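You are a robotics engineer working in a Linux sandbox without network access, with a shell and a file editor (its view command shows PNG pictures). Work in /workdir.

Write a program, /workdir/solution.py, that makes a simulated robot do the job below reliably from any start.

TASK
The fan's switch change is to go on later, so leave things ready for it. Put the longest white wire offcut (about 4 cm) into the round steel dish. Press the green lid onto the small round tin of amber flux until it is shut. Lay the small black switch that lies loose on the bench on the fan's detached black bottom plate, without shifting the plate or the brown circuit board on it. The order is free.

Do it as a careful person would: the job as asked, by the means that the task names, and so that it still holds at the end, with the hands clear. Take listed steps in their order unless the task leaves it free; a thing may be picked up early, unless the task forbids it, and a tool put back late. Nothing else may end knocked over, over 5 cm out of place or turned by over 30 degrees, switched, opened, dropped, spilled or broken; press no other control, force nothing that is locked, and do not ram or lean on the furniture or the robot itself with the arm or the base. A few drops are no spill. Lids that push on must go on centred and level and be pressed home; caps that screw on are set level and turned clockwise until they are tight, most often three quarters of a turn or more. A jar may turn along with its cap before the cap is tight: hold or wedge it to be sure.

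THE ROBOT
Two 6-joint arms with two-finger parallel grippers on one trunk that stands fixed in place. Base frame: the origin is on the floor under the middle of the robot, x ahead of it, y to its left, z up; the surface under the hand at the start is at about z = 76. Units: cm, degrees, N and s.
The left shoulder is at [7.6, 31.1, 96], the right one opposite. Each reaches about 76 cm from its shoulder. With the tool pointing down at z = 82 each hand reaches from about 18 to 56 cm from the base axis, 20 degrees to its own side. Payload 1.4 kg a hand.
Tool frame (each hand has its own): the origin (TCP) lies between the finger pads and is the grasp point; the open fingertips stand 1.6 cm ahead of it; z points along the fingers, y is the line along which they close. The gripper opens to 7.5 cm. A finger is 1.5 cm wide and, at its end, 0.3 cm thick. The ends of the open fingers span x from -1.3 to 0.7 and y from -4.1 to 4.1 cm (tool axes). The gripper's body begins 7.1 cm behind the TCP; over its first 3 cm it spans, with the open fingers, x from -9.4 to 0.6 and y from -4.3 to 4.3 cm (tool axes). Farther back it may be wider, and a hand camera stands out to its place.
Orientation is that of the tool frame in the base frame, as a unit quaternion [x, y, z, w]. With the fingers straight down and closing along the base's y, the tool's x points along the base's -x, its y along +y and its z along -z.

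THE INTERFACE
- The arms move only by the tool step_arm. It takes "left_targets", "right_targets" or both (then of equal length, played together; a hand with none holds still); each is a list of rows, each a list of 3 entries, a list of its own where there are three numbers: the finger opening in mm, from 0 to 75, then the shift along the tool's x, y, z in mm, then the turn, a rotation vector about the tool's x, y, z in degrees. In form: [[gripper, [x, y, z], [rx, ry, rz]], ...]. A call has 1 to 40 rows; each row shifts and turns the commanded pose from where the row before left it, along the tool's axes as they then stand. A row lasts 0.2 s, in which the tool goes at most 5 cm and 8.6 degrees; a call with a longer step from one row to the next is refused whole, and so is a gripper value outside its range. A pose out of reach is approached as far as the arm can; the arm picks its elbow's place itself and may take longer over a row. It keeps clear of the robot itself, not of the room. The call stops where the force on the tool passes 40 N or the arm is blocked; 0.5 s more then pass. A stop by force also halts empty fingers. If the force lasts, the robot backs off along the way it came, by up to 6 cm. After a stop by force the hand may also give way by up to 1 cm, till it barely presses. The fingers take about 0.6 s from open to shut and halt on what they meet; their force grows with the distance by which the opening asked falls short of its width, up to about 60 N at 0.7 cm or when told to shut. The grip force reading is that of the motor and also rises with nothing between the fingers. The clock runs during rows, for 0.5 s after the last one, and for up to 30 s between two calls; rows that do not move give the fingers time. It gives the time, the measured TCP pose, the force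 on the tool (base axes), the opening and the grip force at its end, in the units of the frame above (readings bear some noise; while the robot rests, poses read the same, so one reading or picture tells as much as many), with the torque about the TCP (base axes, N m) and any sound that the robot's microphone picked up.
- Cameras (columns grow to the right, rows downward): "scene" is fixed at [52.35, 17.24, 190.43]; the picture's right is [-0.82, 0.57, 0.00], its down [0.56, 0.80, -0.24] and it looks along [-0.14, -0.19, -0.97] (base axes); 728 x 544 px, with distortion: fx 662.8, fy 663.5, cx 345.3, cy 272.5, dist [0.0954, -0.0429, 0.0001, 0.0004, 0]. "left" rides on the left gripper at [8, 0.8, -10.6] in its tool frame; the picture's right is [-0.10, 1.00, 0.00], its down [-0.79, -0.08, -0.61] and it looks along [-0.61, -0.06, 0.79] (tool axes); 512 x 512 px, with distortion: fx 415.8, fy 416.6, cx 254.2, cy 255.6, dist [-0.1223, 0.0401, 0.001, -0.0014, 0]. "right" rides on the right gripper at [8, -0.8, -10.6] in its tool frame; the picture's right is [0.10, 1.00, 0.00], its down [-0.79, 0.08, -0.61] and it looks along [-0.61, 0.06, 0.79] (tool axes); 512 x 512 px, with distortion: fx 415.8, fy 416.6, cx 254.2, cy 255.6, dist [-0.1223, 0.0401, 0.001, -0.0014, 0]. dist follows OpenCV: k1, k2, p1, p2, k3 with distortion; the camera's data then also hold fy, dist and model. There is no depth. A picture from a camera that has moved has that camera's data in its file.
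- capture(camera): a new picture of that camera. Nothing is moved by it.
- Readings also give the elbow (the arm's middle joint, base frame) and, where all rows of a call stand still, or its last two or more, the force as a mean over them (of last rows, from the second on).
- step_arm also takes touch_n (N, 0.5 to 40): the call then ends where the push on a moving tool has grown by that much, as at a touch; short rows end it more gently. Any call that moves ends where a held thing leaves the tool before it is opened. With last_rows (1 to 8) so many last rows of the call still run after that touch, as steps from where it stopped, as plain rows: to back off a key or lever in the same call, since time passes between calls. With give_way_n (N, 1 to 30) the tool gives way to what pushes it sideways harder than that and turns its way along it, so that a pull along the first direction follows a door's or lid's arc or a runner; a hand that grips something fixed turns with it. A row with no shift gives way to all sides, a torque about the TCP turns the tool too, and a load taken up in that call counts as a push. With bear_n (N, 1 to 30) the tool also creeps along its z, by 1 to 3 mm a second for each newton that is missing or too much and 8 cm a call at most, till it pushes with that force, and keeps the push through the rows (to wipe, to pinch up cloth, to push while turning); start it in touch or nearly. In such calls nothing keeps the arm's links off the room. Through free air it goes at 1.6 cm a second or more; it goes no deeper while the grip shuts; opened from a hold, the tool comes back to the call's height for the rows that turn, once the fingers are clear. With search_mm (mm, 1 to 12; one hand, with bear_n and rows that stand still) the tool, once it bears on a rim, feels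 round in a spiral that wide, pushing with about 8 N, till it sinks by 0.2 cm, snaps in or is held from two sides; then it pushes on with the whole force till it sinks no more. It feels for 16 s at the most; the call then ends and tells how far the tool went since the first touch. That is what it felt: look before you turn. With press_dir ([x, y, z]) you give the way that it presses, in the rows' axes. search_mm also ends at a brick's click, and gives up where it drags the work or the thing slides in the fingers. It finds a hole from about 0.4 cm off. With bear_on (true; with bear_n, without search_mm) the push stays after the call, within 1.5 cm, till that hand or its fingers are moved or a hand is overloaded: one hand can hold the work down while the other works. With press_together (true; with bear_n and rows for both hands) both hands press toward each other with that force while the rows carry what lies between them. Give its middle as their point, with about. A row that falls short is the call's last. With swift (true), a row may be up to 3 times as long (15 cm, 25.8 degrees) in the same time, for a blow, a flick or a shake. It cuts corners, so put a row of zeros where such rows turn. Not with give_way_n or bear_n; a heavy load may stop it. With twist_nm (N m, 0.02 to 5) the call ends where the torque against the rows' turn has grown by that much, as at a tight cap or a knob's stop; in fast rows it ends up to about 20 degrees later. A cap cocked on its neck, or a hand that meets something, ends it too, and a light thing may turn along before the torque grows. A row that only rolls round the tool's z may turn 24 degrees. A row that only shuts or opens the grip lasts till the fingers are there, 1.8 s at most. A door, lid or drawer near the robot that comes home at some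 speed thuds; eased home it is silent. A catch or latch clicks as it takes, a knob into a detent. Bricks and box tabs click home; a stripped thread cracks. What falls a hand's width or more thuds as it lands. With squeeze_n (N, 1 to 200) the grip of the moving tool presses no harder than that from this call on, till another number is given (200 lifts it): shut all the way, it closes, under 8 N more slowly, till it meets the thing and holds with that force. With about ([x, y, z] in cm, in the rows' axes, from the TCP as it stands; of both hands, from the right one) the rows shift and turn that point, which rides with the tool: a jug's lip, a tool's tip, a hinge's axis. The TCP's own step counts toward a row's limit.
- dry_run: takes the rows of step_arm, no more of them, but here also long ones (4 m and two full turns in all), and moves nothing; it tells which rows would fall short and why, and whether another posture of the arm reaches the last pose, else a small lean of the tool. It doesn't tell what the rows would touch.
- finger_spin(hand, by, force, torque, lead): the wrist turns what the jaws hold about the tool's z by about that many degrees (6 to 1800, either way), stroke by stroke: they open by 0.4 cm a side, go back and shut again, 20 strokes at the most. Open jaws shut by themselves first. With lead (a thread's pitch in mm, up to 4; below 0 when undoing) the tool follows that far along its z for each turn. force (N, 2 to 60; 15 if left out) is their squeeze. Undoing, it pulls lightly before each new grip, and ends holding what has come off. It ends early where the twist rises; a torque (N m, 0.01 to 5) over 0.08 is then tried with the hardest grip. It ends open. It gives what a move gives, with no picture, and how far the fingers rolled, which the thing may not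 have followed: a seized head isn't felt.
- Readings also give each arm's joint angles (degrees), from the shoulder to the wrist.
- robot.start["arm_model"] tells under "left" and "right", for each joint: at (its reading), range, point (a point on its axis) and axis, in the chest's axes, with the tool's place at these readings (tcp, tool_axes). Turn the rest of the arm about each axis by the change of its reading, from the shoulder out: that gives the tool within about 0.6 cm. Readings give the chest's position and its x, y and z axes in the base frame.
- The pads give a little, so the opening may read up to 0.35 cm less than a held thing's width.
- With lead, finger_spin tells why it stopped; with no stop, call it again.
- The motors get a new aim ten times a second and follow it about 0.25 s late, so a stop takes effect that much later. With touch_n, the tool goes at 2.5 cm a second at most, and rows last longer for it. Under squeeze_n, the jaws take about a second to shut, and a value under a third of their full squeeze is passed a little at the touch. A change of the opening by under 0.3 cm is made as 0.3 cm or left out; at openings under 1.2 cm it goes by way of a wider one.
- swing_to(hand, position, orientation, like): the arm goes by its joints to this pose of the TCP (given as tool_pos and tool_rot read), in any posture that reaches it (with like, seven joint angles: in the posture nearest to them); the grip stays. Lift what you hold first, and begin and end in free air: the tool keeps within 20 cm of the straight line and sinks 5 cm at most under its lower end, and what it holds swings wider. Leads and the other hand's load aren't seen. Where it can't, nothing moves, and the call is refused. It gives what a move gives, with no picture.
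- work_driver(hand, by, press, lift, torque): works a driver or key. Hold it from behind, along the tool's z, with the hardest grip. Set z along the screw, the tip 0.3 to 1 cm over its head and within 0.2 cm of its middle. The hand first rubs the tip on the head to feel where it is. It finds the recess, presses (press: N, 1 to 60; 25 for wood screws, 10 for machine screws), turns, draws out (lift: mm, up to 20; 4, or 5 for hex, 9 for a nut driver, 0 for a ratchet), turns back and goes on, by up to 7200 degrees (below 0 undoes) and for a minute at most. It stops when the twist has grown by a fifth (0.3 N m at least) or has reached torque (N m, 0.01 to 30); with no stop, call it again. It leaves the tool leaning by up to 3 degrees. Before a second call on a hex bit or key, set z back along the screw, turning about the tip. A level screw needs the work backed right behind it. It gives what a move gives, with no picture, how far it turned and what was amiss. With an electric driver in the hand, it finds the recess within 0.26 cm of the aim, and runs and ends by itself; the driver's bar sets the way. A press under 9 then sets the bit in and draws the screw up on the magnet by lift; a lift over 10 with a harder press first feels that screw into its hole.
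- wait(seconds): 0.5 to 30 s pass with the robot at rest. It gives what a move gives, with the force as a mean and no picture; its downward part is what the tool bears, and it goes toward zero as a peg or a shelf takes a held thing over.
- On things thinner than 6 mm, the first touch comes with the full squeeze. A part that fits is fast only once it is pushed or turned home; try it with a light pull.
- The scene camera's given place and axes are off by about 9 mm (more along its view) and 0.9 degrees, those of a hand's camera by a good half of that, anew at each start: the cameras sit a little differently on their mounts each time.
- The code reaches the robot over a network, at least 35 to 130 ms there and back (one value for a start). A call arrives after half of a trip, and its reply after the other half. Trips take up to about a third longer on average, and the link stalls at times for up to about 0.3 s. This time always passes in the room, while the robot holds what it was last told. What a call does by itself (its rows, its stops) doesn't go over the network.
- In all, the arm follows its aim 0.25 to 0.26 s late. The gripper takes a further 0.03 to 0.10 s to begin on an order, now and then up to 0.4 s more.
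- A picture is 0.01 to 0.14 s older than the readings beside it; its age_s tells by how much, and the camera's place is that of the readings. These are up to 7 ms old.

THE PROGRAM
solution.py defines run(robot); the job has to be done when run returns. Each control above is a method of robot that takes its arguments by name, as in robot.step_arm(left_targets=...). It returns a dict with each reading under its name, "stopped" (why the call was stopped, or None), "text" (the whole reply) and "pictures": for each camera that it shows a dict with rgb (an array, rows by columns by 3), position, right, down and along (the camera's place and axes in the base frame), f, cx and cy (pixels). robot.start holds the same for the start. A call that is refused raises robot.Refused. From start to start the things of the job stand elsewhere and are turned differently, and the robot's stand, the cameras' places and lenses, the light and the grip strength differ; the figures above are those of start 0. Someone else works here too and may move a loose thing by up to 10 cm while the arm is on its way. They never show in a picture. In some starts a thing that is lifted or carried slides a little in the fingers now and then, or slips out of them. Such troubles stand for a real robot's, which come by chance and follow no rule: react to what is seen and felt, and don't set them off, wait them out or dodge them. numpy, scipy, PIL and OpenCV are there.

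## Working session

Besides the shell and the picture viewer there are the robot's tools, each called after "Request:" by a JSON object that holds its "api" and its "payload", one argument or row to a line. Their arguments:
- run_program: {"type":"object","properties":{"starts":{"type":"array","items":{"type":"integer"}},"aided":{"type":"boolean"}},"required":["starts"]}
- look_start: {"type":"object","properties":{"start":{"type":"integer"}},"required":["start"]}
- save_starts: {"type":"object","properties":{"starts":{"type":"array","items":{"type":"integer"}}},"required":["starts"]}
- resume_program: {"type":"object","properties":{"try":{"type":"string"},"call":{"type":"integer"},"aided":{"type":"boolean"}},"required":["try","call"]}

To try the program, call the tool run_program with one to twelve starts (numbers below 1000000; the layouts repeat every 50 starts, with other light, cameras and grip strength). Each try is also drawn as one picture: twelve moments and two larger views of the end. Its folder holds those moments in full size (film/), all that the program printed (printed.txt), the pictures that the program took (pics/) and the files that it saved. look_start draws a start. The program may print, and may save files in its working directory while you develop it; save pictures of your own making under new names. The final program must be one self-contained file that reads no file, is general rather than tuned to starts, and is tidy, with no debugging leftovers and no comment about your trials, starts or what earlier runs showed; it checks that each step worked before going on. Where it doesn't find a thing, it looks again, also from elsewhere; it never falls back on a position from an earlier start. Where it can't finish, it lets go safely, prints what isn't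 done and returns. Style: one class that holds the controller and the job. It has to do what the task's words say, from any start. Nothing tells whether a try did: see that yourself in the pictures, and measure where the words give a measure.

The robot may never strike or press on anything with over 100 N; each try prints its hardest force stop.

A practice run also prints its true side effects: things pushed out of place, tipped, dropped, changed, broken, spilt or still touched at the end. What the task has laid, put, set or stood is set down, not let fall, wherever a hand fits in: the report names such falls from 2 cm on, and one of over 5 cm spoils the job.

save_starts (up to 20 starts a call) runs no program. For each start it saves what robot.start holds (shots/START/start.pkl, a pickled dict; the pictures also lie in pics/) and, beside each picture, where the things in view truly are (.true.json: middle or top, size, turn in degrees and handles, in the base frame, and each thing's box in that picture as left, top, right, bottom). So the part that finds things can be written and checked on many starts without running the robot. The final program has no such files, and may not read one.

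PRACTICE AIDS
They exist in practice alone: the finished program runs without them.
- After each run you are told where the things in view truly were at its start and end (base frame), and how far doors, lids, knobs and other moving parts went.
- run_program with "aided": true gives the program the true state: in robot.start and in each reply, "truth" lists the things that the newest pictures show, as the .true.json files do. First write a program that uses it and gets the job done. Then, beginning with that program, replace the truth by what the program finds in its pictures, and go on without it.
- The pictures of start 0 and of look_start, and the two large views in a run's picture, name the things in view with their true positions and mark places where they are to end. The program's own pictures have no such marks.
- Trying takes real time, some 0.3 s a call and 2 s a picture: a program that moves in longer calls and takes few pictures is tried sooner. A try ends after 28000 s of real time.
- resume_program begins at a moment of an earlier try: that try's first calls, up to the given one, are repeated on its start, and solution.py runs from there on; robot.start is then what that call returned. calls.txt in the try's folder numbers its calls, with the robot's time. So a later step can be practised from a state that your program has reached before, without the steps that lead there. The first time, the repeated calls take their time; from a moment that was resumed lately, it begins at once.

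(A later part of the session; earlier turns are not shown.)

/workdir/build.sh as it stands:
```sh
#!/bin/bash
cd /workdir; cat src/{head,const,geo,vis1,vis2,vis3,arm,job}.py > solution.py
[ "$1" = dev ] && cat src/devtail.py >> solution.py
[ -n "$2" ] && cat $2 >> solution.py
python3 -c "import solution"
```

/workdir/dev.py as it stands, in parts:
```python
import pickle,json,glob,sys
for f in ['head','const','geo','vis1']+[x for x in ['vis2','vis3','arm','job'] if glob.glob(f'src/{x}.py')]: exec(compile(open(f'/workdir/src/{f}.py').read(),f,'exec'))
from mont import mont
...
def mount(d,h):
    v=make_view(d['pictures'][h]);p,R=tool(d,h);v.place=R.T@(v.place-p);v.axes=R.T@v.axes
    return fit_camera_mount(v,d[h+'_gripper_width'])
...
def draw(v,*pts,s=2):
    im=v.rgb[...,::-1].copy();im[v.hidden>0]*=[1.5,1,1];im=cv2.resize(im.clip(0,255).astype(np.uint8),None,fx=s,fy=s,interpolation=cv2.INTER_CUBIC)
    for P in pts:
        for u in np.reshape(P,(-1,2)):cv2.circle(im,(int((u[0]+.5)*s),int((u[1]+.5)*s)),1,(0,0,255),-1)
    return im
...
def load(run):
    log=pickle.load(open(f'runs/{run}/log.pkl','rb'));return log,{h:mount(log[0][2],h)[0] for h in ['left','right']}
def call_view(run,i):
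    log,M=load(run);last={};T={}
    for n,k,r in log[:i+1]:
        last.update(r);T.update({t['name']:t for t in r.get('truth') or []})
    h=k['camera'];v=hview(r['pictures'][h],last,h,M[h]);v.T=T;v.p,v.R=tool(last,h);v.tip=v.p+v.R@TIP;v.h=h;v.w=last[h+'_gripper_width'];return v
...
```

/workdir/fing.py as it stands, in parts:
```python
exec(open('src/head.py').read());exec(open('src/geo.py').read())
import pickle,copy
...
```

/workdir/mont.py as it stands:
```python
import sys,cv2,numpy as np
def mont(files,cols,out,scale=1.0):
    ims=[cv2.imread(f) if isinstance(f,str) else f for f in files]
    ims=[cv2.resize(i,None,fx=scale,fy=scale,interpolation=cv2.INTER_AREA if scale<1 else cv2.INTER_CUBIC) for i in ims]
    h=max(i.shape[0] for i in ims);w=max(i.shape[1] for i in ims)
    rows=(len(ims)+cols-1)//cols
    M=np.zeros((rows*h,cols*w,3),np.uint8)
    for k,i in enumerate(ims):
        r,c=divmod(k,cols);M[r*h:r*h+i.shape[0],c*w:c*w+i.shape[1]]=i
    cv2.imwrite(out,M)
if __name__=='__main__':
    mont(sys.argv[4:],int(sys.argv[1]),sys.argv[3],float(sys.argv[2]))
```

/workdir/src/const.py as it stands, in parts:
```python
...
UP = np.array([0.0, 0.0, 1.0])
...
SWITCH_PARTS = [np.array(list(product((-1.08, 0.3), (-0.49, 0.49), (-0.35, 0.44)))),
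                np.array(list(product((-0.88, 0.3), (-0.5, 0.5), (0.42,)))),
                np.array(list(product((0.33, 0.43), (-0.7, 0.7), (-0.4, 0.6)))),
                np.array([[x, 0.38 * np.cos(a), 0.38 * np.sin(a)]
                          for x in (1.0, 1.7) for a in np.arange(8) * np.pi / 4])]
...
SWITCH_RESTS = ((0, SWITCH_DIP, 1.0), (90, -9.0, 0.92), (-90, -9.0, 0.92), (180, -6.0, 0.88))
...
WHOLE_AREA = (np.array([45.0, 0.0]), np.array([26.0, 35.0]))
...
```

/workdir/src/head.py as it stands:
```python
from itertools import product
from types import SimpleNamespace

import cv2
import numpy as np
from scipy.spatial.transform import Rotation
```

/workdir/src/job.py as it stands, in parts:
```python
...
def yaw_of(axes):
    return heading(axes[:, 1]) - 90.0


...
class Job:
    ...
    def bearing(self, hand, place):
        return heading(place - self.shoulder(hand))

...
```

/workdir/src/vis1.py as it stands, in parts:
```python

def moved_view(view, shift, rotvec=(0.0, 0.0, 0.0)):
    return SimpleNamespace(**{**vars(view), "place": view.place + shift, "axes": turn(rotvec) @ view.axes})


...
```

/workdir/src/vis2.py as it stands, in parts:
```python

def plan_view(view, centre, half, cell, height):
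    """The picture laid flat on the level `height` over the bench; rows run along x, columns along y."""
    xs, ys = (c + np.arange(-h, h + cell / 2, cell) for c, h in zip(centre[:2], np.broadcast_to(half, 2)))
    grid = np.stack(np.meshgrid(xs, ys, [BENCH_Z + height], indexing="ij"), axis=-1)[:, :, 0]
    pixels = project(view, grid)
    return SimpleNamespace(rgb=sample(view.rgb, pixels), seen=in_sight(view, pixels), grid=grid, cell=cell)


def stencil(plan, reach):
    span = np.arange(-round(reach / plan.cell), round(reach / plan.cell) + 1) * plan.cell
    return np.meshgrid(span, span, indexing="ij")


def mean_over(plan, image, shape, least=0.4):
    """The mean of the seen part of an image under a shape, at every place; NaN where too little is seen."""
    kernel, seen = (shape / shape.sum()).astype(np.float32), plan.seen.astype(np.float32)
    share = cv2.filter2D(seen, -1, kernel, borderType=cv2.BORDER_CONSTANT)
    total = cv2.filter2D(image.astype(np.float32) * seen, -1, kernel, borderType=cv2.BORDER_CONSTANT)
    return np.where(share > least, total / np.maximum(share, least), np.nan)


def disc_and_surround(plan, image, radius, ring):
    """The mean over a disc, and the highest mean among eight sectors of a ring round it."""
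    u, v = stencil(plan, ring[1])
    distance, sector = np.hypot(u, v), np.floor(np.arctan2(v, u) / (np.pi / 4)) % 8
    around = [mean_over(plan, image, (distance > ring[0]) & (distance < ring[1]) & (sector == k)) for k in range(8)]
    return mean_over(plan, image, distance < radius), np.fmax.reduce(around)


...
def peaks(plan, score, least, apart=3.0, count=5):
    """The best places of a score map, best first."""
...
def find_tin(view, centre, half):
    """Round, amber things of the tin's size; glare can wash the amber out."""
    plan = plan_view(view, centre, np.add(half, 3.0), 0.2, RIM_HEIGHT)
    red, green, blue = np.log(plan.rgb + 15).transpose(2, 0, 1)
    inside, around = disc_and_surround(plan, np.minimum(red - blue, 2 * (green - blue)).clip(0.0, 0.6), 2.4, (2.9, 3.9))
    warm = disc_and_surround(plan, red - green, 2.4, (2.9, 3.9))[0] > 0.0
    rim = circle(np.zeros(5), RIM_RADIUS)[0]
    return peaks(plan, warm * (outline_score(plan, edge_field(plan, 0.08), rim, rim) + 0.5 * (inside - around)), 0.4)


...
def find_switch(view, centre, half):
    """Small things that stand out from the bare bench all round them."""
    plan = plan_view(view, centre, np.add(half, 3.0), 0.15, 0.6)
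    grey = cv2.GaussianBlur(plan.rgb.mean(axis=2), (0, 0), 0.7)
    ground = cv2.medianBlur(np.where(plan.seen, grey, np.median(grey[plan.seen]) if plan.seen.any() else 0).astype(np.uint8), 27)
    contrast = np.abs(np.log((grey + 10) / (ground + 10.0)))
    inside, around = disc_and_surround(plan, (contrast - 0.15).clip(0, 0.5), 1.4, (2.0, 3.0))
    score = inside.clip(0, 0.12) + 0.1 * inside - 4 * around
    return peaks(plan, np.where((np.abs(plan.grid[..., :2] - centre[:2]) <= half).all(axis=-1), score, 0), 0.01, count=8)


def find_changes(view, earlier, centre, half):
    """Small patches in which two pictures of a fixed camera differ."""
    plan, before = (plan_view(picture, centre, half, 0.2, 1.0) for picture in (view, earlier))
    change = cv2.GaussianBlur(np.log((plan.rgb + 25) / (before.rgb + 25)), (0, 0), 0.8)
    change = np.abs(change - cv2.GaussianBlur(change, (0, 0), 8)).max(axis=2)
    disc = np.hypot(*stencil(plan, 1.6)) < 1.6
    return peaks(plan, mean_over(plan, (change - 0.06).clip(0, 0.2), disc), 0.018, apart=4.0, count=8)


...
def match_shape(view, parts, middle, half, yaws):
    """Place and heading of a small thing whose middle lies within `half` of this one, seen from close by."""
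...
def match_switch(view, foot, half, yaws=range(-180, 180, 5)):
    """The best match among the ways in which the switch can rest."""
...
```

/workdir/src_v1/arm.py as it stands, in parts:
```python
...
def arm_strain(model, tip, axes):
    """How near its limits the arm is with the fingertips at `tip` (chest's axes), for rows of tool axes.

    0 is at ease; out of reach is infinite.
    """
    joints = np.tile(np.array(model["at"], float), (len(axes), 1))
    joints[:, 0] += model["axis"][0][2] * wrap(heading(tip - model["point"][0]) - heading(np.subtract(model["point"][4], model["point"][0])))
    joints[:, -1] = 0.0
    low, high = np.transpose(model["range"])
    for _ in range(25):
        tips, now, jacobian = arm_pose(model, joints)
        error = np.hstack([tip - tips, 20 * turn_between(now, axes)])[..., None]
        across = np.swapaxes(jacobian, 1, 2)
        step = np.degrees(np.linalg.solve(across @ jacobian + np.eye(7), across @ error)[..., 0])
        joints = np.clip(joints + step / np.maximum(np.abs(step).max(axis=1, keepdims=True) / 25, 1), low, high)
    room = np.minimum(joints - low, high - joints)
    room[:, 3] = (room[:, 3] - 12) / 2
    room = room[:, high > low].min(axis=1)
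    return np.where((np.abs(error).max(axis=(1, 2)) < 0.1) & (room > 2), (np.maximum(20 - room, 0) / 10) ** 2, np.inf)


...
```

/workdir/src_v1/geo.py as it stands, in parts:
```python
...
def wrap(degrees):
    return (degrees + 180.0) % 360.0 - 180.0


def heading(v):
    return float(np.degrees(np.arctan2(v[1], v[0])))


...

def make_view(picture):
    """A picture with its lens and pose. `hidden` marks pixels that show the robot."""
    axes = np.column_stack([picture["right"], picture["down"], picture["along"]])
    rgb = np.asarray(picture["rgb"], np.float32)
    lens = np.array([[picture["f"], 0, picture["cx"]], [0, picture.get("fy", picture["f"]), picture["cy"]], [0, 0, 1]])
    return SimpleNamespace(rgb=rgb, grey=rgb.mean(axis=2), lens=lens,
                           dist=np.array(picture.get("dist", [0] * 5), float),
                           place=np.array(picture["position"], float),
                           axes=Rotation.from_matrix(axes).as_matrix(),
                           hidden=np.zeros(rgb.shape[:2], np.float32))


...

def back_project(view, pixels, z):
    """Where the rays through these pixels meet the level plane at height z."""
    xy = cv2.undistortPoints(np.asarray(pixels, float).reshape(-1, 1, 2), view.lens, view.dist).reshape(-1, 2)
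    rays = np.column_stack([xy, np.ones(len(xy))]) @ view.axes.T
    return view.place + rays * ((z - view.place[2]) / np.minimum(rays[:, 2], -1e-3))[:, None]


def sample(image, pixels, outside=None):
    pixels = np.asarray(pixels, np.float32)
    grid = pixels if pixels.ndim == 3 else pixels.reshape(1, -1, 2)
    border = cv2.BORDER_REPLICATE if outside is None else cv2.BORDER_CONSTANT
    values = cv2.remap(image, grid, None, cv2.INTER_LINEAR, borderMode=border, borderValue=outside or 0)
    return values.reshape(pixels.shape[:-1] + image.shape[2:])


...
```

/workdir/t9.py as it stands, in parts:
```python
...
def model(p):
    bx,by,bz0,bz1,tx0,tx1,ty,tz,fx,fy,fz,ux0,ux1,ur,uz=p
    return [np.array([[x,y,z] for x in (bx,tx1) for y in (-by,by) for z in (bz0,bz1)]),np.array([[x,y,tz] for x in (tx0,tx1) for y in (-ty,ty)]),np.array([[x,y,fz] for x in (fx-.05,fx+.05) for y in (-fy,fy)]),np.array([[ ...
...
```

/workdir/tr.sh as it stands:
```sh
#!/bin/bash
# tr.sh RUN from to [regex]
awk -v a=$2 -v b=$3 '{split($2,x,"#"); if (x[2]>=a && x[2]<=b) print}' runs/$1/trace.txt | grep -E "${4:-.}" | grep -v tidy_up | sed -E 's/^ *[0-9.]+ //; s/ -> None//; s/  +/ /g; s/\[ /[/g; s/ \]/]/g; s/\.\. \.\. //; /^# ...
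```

```bash
cd /workdir && ./tr.sh 017_start26 0 145 'survey|XX' 260; echo; ./tr.sh 017_start29 135 215 . 200
```

```text
#3 survey plate [60.2 -10.1 76.] y21 s0.99; dish [54.8 23.4 76.] y0 s0.77; lid [26.6 -17. 76.] y0 s0.44; tin [35.8 5.2 76.] y0 s0.95; wire [35.44 11.63 76.] y-160 s0.63; switch [37.15 -15.7 76.] y0 s0.09
#29 XX carry Setback('INJECTED drop of wire')
#32 survey plate [60.2 -10.1 76.] y21 s0.99; dish [54.8 23.4 76.] y0 s0.77; lid [26.6 -17. 76.] y0 s0.44; tin [35.8 5.2 76.] y0 s0.95; wire [27.53 -34.32 76.] y175 s0.17; switch [37.15 -15.7 76.] y0 s0.08
#61 XX carry Setback('INJECTED drop of switch')
#64 survey plate [60.2 -10.1 76.] y21 s0.99; dish [54.8 23.4 76.] y0 s0.77; lid [26.6 -17. 76.] y0 s0.44; tin [35.8 5.2 76.] y0 s0.95; wire [48.72 -8.08 76.] y93 s0.38; switch [53.6 -9.6 76.] y0 s0.00
#92 XX carry Setback('INJECTED drop of lid')
#95 survey plate [60.2 -10.1 76.] y21 s0.98; dish [54.8 23.4 76.] y0 s0.77; lid [38.8 2.6 76.] y0 s0.42; tin [35.8 5.4 76.] y0 s0.66; wire [48.72 -8.08 76.] y93 s0.38; switch [53.6 -9.6 76.] y0 s0.00
#98 XX sight Setback("the wire isn't where it was")
#101 survey plate [60.2 -10.1 76.] y21 s0.99; dish [54.8 23.4 76.] y0 s0.77; lid [38.8 2.6 76.] y0 s0.42; tin [35.8 5.2 76.] y0 s0.66; wire [48.72 -8.08 76.] y93 s0.38; switch [53.6 -9.6 76.] y0 s0.00
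#102 survey plate [60.2 -10.1 76.] y21 s0.99; dish [54.8 23.4 76.] y0 s0.77; lid [38.6 2.6 76.] y0 s0.42; tin [35.8 5.4 76.] y0 s0.66; wire [22.23 -34.23 76.] y178 s0.10
#142 XX shut_tin Setback('the lid sat askew on the tin')
#143 survey plate [60.2 -10.1 76.] y21 s0.92; dish [54.8 23.4 76.] y0 s0.77; lid [33.4 -4.2 76.] y0 s0.40; tin [35.8 5.2 76.] y0 s0.96; wire [22.18 -34.23 76.] y178 s0.10
#143 XX choose OutOfReach('the left hand has no safe way to the wire')
#144 XX pick Setback('the right arm fell short')

#136 release left tip [33.7 0.59 78.95] lag -0.50 w 7.11 F -3.0
#136 set_down left [34. 0. 76.] <-47,15,0> tip [33.7 0.59 78.95] lag -0.50 w 7.11 F -3.0
#138 relay left lid .. tip [24.91 47.67 98.74] lag 0.34 w 7.50 F -3.6
#138 XX shut_tin Setback('the lid sat askew on the tin')
#139 survey plate [62.3 -7.1 76.] y21 s0.95; dish [57. 26.4 76.] y0 s0.59; lid [35.8 -1. 76.] y0 s0.42; tin [40. 19.8 76.] y0 s1.04
#139 choose left lid [35.8 -1. 85.] -> <-46,10,-0>
#142 sight lid view 9.00 -> [33.15 0.2 75.88] y0 s1.00 t[-0.43 3.42] TRUE [33.6, -0.5, 76.4] y106.0 t0
#142 choose left lid [33.15 0.2 75.88] -> <-48,-2,-3>
#144 sight lid view 2.50 -> [33.04 0.11 76.15] y0 s1.00 t[-0.55 4.42] TRUE [33.6, -0.5, 76.4] y106.0 t0
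#146 sight lid view 2.50 -> [33.38 0.15 76.17] y0 s1.00 t[-1.01 4.08] TRUE [33.6, -0.5, 76.4] y106.0 t0
#148 sight lid view 2.50 -> [33.62 0.18 76.12] y0 s1.00 t[-1.53 4.12] TRUE [33.6, -0.5, 76.4] y106.0 t0
#159 lower left [33.62 0.18 76.12] 1.50 -> True tip [33.58 0.16 76.34] lag 1.23 w 7.50 F 4.7
#159 sight lid view 2.50 -> [33.62 0.18 76.04] y0 s1.00 t[-1.5 4.06] TRUE [33.6, -0.5, 76.4] y106.0 t0
#163 pick left lid .. tip [33.31 0.44 78.65] lag -0.74 w 5.71 F -2.5
#164 carry left [39.27 20.44 82.8] <-16,-2,-4> tip [38.77 20.37 82.29] lag -0.51 w 5.51 F -1.9
#165 sight tin view 5.00 -> [37.52 20.51 75.95] y0 s0.55 t[-2.68 2.95] TRUE [37.8, 20.4, 76.9] y82.0 t0
#168 lid_over_rim left [37.52 20.51 77.75] -> [37.61 20.57 81.39 -0.06 0.07] [37.52 20.37 77.74] tip [37.7 20.62 82.34] lag -0.24 w 5.51 F -1.9 TRUE lid-tin [-0.2 0. 5.1] t0 askew 1.5
#171 lid_over_rim left [37.52 20.37 77.74] -> [37.46 20.45 80.58 -0.05 0.06] [37.5 20.29 77.73] tip [37.56 20.47 81.48] lag 0.10 w 5.51 F 0.8 TRUE lid-tin [-0.2 0. 4.2] t1 askew 0.4
#172 !! ['stopped in row 1 (left hand): the held thing left the tool; the commanded pose is now the measured one']
#172 XX seat_lid Setback('stopped in row 1 (left hand): the held thing left the tool; the commanded pose is now the measured one')
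#175 survey plate [62.3 -7.1 76.] y21 s0.89; dish [57. 26.4 76.] y0 s0.60; lid [39.8 19.8 76.] y0 s0.44; tin [29.6 -31.4 76.] y0 s0.49
#175 choose left lid [39.8 19.8 85.] -> <-17,-0,0>
#178 sight lid view 9.00 -> [37.39 20.53 77.51] y0 s1.00 t[-4.9 8.66] TRUE [37.9, 20.5, 78.0] y136.0 t6
#178 choose left lid [37.39 20.53 77.51] -> <-16,-7,-7>
#180 sight lid view 2.50 -> [37.28 20.3 77.71] y0 s1.00 t[-5.87 9.12] TRUE [37.9, 20.5, 78.0] y136.0 t6
#182 sight lid view 2.50 -> [37.57 20.41 77.58] y0 s1.00 t[-6.17 7.82] TRUE [37.9, 20.5, 78.0] y136.0 t6
#184 sight lid view 2.50 -> [37.71 20.51 77.57] y0 s1.00 t[-6.66 8.08] TRUE [37.9, 20.5, 78.0] y136.0 t6
#193 lower left [37.71 20.51 77.57] 0.00 -> False tip [37.71 20.54 77.5] lag 0.47 w 7.50 F 2.4 TRUE lid-tin [0.1 0.1 1.1] t6
#193 sight lid view 2.50 -> [37.71 20.51 77.57] y0 s1.00 t[-6.64 8.06] TRUE [37.9, 20.5, 78.0] y136.0 t6
#196 pick left lid .. tip [37.3 20.5 79.83] lag -0.67 w 5.73 F -1.5
#198 carry left [34. 0. 79.2] <-47,-0,0> tip [34.12 -0.06 79.52] lag 0.32 w 5.73 F 1.5
#208 lower left [34. 0. 76.] 1.50 -> True tip [33.98 -0.1 76.45] lag 1.15 w 5.73 F 4.3
#211 release left tip [33.69 0.8 79.07] lag -0.73 w 7.12 F -1.0
#211 set_down left [34. 0. 76.] <-47,-0,0> tip [33.69 0.8 79.07] lag -0.73 w 7.12 F -1.0
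#213 relay left lid .. tip [24.99 48.09 98.3] lag -0.10 w 7.50 F -3.0
#213 XX shut_tin Setback('the lid sat askew on the tin')
#214 survey plate [62.3 -7.1 76.] y21 s0.89; dish [57. 26.4 76.] y0 s0.60; lid [36. -1.4 76.] y0 s0.43; tin [39.6 20. 76.] y0 s1.05
#214 choose left lid [36. -1.4 85.] -> <-46,10,-0>
```

```bash
cd /workdir && rm -f v/*.png && cat > t36.py <<'E'
from dev import *
ims=[]
for run,dr in [('017_start26',29),('017_start27',28),('017_start28',29),('017_start29',31)]:
    log,M=load(run); S=[i for i,(n,k,r) in enumerate(log) if n=='capture' and k['camera']=='scene']
    a=max(i for i in S if i<dr);b=min(i for i in S if i>dr)
    va,vb=(make_view(log[i][2]['pictures']['scene']) for i in (a,b))
    plan, before = (plan_view(p, *WHOLE_AREA, 0.2, 1.0) for p in (vb, va))
    change = cv2.GaussianBlur(np.log((plan.rgb + 25) / (before.rgb + 25)), (0, 0), 0.8)
    change = np.abs(change - cv2.GaussianBlur(change, (0, 0), 8)).max(axis=2)
    sc=mean_over(plan,(change-0.06).clip(0,0.2),np.hypot(*stencil(plan,1.6))<1.6)
    print(run,[(tuple(x.position[:2].round(1).tolist()),round(x.score,3)) for x in peaks(plan,sc,0.001,4,6)])
    ims.append(np.vstack([plan.rgb[...,::-1].clip(0,255),np.repeat((change*600).clip(0,255)[...,None],3,2)]).astype(np.uint8))
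cv2.imwrite('v/a.png',np.hstack(ims))
E
python3 t36.py
```

```text
017_start26 [((35.2, 11.8), 0.053), ((49.4, 25.8), 0.011), ((53.2, 27.2), 0.007), ((31.8, 14.0), 0.001)]
017_start27 [((41.2, 20.0), 0.063), ((54.8, 22.6), 0.048), ((51.0, 21.2), 0.007), ((54.2, 30.8), 0.006), ((20.4, -1.4), 0.001)]
017_start28 [((36.8, 12.6), 0.05), ((52.8, 22.8), 0.034)]
017_start29 [((46.2, 19.6), 0.05), ((51.0, 25.8), 0.047), ((55.0, 26.0), 0.018), ((43.0, 17.2), 0.002), ((19.0, 2.4), 0.001)]
```

View /workdir/v/a.png

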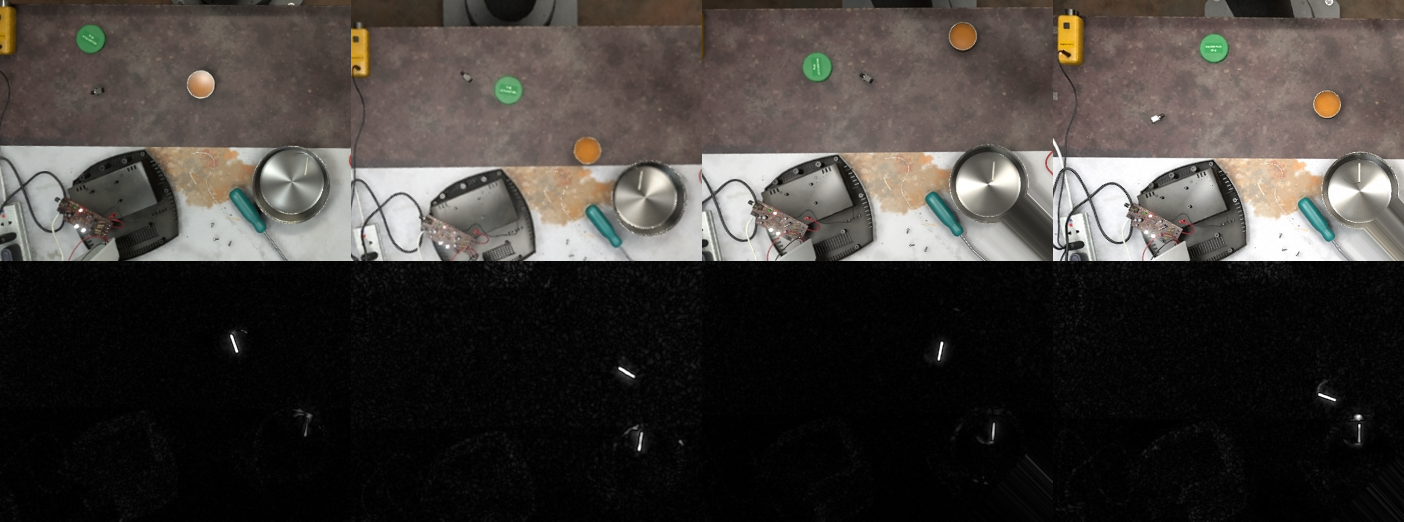

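```bash
cd /workdir && rm -f v/*.png && sed -i 's/disc), 0.018, apart/disc), 0.008, apart/' src/vis2.py && ./tr.sh 017_start28 72 98 'sight|choose' && cat > t37.py <<'E'
from dev import *
ims=[]
for i in (95,97,116,118):
    v=call_view('017_start28',i)
    m=match_switch(v,np.array([48.3,-9.2,76.]),2.5)
    print(i,m.position,m.yaw,m.score)
    for roll,dip,w in SWITCH_RESTS:
        axes = Rotation.from_euler("xy", [roll, dip], degrees=True)
        body, cover, flange, button = (axes.apply(part) for part in SWITCH_PARTS)
        tops = [part[np.argsort(-part[:, 2])[:4]] for part in (body if roll else cover, flange)]
        for yaws in (range(-15,31,5),range(165,211,5)):
            m=match_shape(v,[body,button]+tops,np.array([48.3,-9.2,76.6]),2.5,yaws); print('   ',roll,m.position,m.yaw,round(m.score,2))
    ims.append(draw(v,s=1))
cv2.imwrite('v/a.png',np.hstack(ims))
E
python3 t37.py
```

```text
#74 choose right switch [49.8 -10. 85.] -> <25,20,0>
#77 sight switch view 9.00 -> [49.13 -8.6 76.] y10 s0.47 TRUE [48.3, -9.4, 76.7] y9.0 t168
#77 choose right plate [56.73 -6.8 80.] -> <25,24,0>
#77 choose right switch [49.13 -8.6 76.] -> <0,30,0>
#79 sight switch view 2.50 -> [49.22 -8.73 76.] y5 s0.48 TRUE [48.3, -9.4, 76.7] y9.0 t168
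#81 sight switch view 2.50 -> [49.26 -9.18 76.] y0 s0.44 TRUE [48.3, -9.4, 76.7] y9.0 t168
#83 sight switch view 2.50 -> [49.08 -9.23 76.] y0 s0.43 TRUE [48.3, -9.4, 76.7] y9.0 t168
#92 sight switch view 2.50 -> [46.97 -9.27 76.] y10 s0.39 TRUE [48.3, -9.4, 76.7] y9.0 t168
#95 sight switch view 2.50 -> [47.87 -8.73 76.] y5 s0.46 TRUE [48.3, -9.4, 76.7] y9.0 t168
#97 sight switch view 2.50 -> [47.28 -9.09 76.] y5 s0.46 TRUE [48.3, -9.4, 76.7] y9.0 t168
95 [48.25 -8.8  76.  ] -175.0 0.4521738588809967
    0 [49.47 -8.8  76.  ] 0.0 0.42
    0 [48.25 -8.8  76.  ] 185.0 0.45
    90 [49.24 -8.62 76.  ] 10.0 0.4
    90 [50.01 -8.53 76.  ] 185.0 0.31
    -90 [49.24 -8.57 76.  ] 10.0 0.38
    -90 [47.71 -8.84 76.  ] 185.0 0.31
    180 [49.38 -8.71 76.  ] 5.0 0.49
    180 [50.55 -8.84 76.  ] 180.0 0.36
97 [49.29 -9.11 76.  ] 5.0 0.4991118609905243
    0 [49.29 -9.11 76.  ] 5.0 0.5
    0 [48.07 -9.11 76.  ] 190.0 0.49
    90 [49.15 -9.02 76.  ] 10.0 0.45
    90 [49.24 -9.16 76.  ] 180.0 0.37
    -90 [49.15 -8.93 76.  ] 5.0 0.47
    -90 [48.61 -9.11 76.  ] 180.0 0.33
    180 [49.29 -9.02 76.  ] 5.0 0.46
    180 [48.7  -9.16 76.  ] 185.0 0.37
116 [48.3  -9.02 76.  ] -175.0 0.5178278684616089
    0 [49.51 -9.02 76.  ] 0.0 0.43
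    0 [48.3  -9.02 76.  ] 185.0 0.52
    90 [49.29 -8.84 76.  ] 10.0 0.44
    90 [48.66 -9.02 76.  ] 190.0 0.29
    -90 [49.29 -8.75 76.  ] 10.0 0.39
    -90 [48.57 -8.98 76.  ] 190.0 0.31
    180 [49.42 -8.93 76.  ] 5.0 0.52
    180 [50.55 -9.07 76.  ] 185.0 0.38
118 [49.24 -9.11 76.  ] 5.0 0.4968360662460327
    0 [49.24 -9.11 76.  ] 5.0 0.5
    0 [47.98 -9.2  76.  ] 185.0 0.44
    90 [49.06 -8.84 76.  ] 15.0 0.42
    90 [48.52 -9.25 76.  ] 175.0 0.31
    -90 [49.11 -8.98 76.  ] 5.0 0.42
    -90 [48.52 -9.16 76.  ] 180.0 0.32
    180 [49.29 -9.11 76.  ] 10.0 0.44
    180 [48.66 -9.2  76.  ] 185.0 0.38
```

View /workdir/v/a.png

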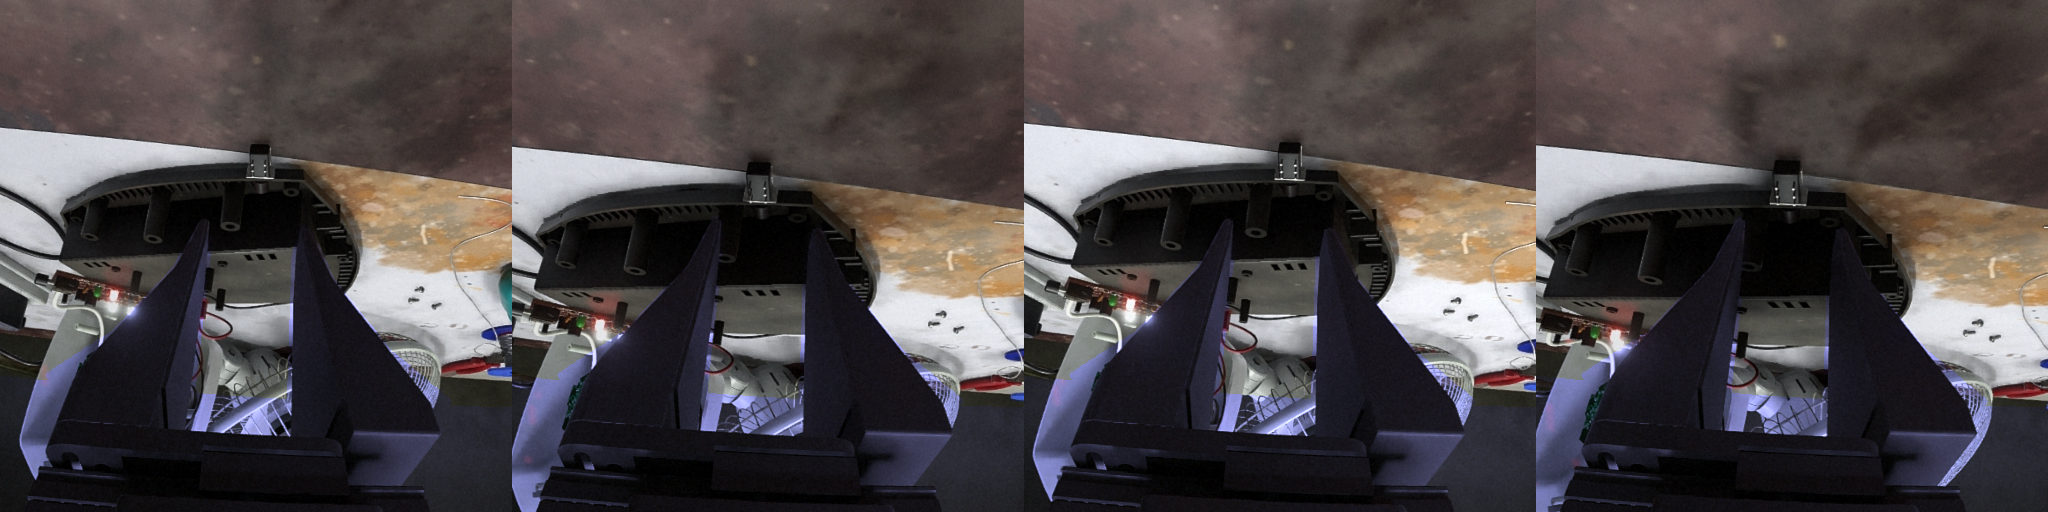

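```bash
cd /workdir && ./build.sh && awk 'length>120{print FILENAME":"FNR": "length": "$0}' src/{head,const,geo,vis1,vis2,vis3,arm,job}.py; python3 -m pyflakes solution.py 2>&1 | head; python3 -m pycodestyle --max-line-length=120 solution.py 2>&1 | head -30; python3 - <<'E'
import ast,re
s=open('solution.py').read(); t=ast.parse(s)
names=[n.name for n in ast.walk(t) if isinstance(n,(ast.FunctionDef,ast.ClassDef))]+[x.id for n in t.body if isinstance(n,ast.Assign) for x in ast.walk(n.targets[0]) if isinstance(x,ast.Name)]
print([n for n in names if len(re.findall(r'\b'+n+r'\b',s))<2])
print(len(s.split('\n')))
E
```

```text
src/geo.py:132: 121:             x = x - leeway * np.linalg.solve(weighted @ slopes + np.eye(len(x)), weighted @ error + (x - guess) / leeway)
src/vis2.py:79: 123:     inside, around = disc_and_surround(plan, np.minimum(green - red, 3 * (green - blue)).clip(-0.1, 0.35), 2.7, (3.3, 4.3))
src/vis2.py:116: 129:     ground = cv2.medianBlur(np.where(plan.seen, grey, np.median(grey[plan.seen]) if plan.seen.any() else 0).astype(np.uint8), 27)
src/vis2.py:120: 121:     return peaks(plan, np.where((np.abs(plan.grid[..., :2] - centre[:2]) <= half).all(axis=-1), score, 0), 0.01, count=8)
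src/arm.py:14: 122:     return tips, axes, np.stack([np.hstack([np.cross(axis, tips - point), 20 * axis]) for axis, point in hinges], axis=-1)
src/arm.py:23: 141:     joints[:, 0] += model["axis"][0][2] * wrap(heading(tip - model["point"][0]) - heading(np.subtract(model["point"][4], model["point"][0])))
src/job.py:530: 122:         yaws = [self.bearing(hand, p) + wrap(yaw_of(a) - self.bearing(hand, p)) for p, a in (self.aim[hand], (tip, axes))]
python3.13: No module named pyflakes
python3.13: No module named pycodestyle
['back_project', '__init__']
1232
```

```bash
cd /workdir && cp -r src src_v2 && python3 - <<'E'
import re
def sub(f,a,b):
    s=open(f).read(); assert s.count(a)==1,(f,a,s.count(a)); open(f,'w').write(s.replace(a,b))
sub('src/geo.py','''            x = x - leeway * np.linalg.solve(weighted @ slopes + np.eye(len(x)), weighted @ error + (x - guess) / leeway)
''','''            step = np.linalg.solve(weighted @ slopes + np.eye(len(x)), weighted @ error + (x - guess) / leeway)
            x = x - leeway * step
''')
s=open('src/geo.py').read()
a=s.index('def back_project'); b=s.index('def sample')
open('bp.py','w').write(s[a:b])
open('src/geo.py','w').write(s[:a]+s[b:])
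sub('src/vis2.py','''    inside, around = disc_and_surround(plan, np.minimum(green - red, 3 * (green - blue)).clip(-0.1, 0.35), 2.7, (3.3, 4.3))
''','''    hue = np.minimum(green - red, 3 * (green - blue)).clip(-0.1, 0.35)
    inside, around = disc_and_surround(plan, hue, 2.7, (3.3, 4.3))
''')
sub('src/vis2.py','''    inside, around = disc_and_surround(plan, np.minimum(red - blue, 2 * (green - blue)).clip(0.0, 0.6), 2.4, (2.9, 3.9))
''','''    amber = np.minimum(red - blue, 2 * (green - blue)).clip(0.0, 0.6)
    inside, around = disc_and_surround(plan, amber, 2.4, (2.9, 3.9))
''')
sub('src/vis2.py','''    ground = cv2.medianBlur(np.where(plan.seen, grey, np.median(grey[plan.seen]) if plan.seen.any() else 0).astype(np.uint8), 27)
''','''    usual = np.median(grey[plan.seen]) if plan.seen.any() else 0
    ground = cv2.medianBlur(np.where(plan.seen, grey, usual).astype(np.uint8), 27)
''')
sub('src/vis2.py','''    score = inside.clip(0, 0.12) + 0.1 * inside - 4 * around
    return peaks(plan, np.where((np.abs(plan.grid[..., :2] - centre[:2]) <= half).all(axis=-1), score, 0), 0.01, count=8)
''','''    within = (np.abs(plan.grid[..., :2] - centre[:2]) <= half).all(axis=-1)
    return peaks(plan, np.where(within, inside.clip(0, 0.12) + 0.1 * inside - 4 * around, 0), 0.01, count=8)
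''')
sub('src/arm.py','''    return tips, axes, np.stack([np.hstack([np.cross(axis, tips - point), 20 * axis]) for axis, point in hinges], axis=-1)
''','''    columns = [np.hstack([np.cross(axis, tips - point), 20 * axis]) for axis, point in hinges]
    return tips, axes, np.stack(columns, axis=-1)
''')
sub('src/arm.py','''    joints = np.tile(np.array(model["at"], float), (len(axes), 1))
    joints[:, 0] += model["axis"][0][2] * wrap(heading(tip - model["point"][0]) - heading(np.subtract(model["point"][4], model["point"][0])))
''','''    shoulder, wrist = np.array(model["point"])[[0, 4]]
    joints = np.tile(np.array(model["at"], float), (len(axes), 1))
    joints[:, 0] += model["axis"][0][2] * wrap(heading(tip - shoulder) - heading(wrist - shoulder))
''')
sub('src/job.py','''        yaws = [self.bearing(hand, p) + wrap(yaw_of(a) - self.bearing(hand, p)) for p, a in (self.aim[hand], (tip, axes))]
        roll = np.radians(yaws[1] - yaws[0]) * UP
''','''        bearings = np.array([self.bearing(hand, start), self.bearing(hand, tip)])
        yaws = bearings + wrap([yaw_of(start_axes), yaw_of(axes)] - bearings)
        roll = np.radians(yaws[1] - yaws[0]) * UP
''')
s=open('src/head.py').read()
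open('src/head.py','w').write('''"""Leave the bench ready for the fan's switch change.

The longest white wire offcut goes into the steel dish, the loose switch onto the fan's bottom plate, and the
green lid is pressed onto the flux tin. The scene camera tells roughly where things are; a hand's own camera
and the touch of the bench bring the fingers onto them. Units are cm, degrees and N, in the base frame.
"""
'''+s)
# section headings, and exactly two blank lines between the parts
heads={'geo':'Geometry','vis2':None,'vis3':'Spotting things from close by, within `half` of where they were last seen','arm':'What an arm can reach'}
for f in ['geo','vis1','vis2','vis3','arm','job']:
    s=open(f'src/{f}.py').read().strip('\n')
    if heads.get(f): s='# '+heads[f]+'\n\n'+s
    open(f'src/{f}.py','w').write('\n\n'+s+'\n')
for f in ['head','const']:
    s=open(f'src/{f}.py').read().strip('\n'); open(f'src/{f}.py','w').write(('\n' if f=='const' else '')+s+'\n')
sub('src/geo.py','def make_view(picture):','# Pictures, and outlines in them\n\ndef make_view(picture):')
sub('src/vis2.py','def plan_view(','# Finding things in a picture laid flat\n\ndef plan_view(')
E
head -20 src/vis2.py; echo ....; tail -12 src/vis1.py; grep -n "back_project" *.py | grep -v solution | cut -d: -f1 | sort -u | tr '\n' ' '
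```

```text
# Finding things in a picture laid flat

def plan_view(view, centre, half, cell, height):
    """The picture laid flat on the level `height` over the bench; rows run along x, columns along y."""
    xs, ys = (c + np.arange(-h, h + cell / 2, cell) for c, h in zip(centre[:2], np.broadcast_to(half, 2)))
    grid = np.stack(np.meshgrid(xs, ys, [BENCH_Z + height], indexing="ij"), axis=-1)[:, :, 0]
    pixels = project(view, grid)
    return SimpleNamespace(rgb=sample(view.rgb, pixels), seen=in_sight(view, pixels), grid=grid, cell=cell)


def stencil(plan, reach):
    span = np.arange(-round(reach / plan.cell), round(reach / plan.cell) + 1) * plan.cell
    return np.meshgrid(span, span, indexing="ij")


def mean_over(plan, image, shape, least=0.4):
    """The mean of the seen part of an image under a shape, at every place; NaN where too little is seen."""
    kernel, seen = (shape / shape.sum()).astype(np.float32), plan.seen.astype(np.float32)
....
    image = greenness(cv2.GaussianBlur(view.rgb, (0, 0), 0.8))
    x, _, on_edge = fit_outline(view, image, lambda p: lid_outline(view, p), guess, np.array(leeway),
                                (16, 10, 5, 3, 2), 0.012)
    return x, on_edge.mean()


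def fit_rim(view, guess, leeway, reaches):
    """The pose of the tin's bright rim, and the share of it found."""
    image = np.log(cv2.GaussianBlur(view.rgb[..., 1] + 2 * view.rgb[..., 2], (0, 0), 0.8) + 60)
    x, _, on_edge = fit_outline(view, image, lambda p: edge_pixels(view, *circle(p, RIM_RADIUS)), guess,
                                np.array(leeway), reaches, 0.06, ridge=True)
    return x, on_edge.mean()
bp.py t1.py 
```

```bash
cd /workdir && sed -i 's/^def moved_view(view, shift/# The hand cameras, the lid and the rim of the tin\n\ndef moved_view(view, shift/' src/vis1.py && ./build.sh && awk 'length>120{print FILENAME":"FNR": "length}' solution.py; grep -n -B3 -A2 '^# [A-Z]' solution.py | sed -n 1,200p | grep -v "^--" | awk -F'[-:]' '{print}' | grep -E '^[0-9]+:' ; ./build.sh dev; echo built
```

```text
19:# The hand, in tool axes (y from a finger's inner face): the fingertips, the outline of a finger as the
30:# The lid's profile (radius, height over its lower edge), the tin's rim, the dish and the offcut.
37:# The switch (x toward the button, from where it is gripped): body, bright cover, flange and button.
38:# It rests on its pins, a side or its cover (roll, dip of the button, how much such a match counts),
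48:# The bottom plate in its own axes (z over the bench): its outline where the fan and the board leave it
62:# Where to look for small things, large things and fallen things (middle, half sizes), and what the hands keep
78:# Geometry
123:# Pictures, and outlines in them
211:# The hand cameras, the lid and the rim of the tin
289:# Finding things in a picture laid flat
508:# Spotting things from close by, within `half` of where they were last seen
567:# What an arm can reach
built
```

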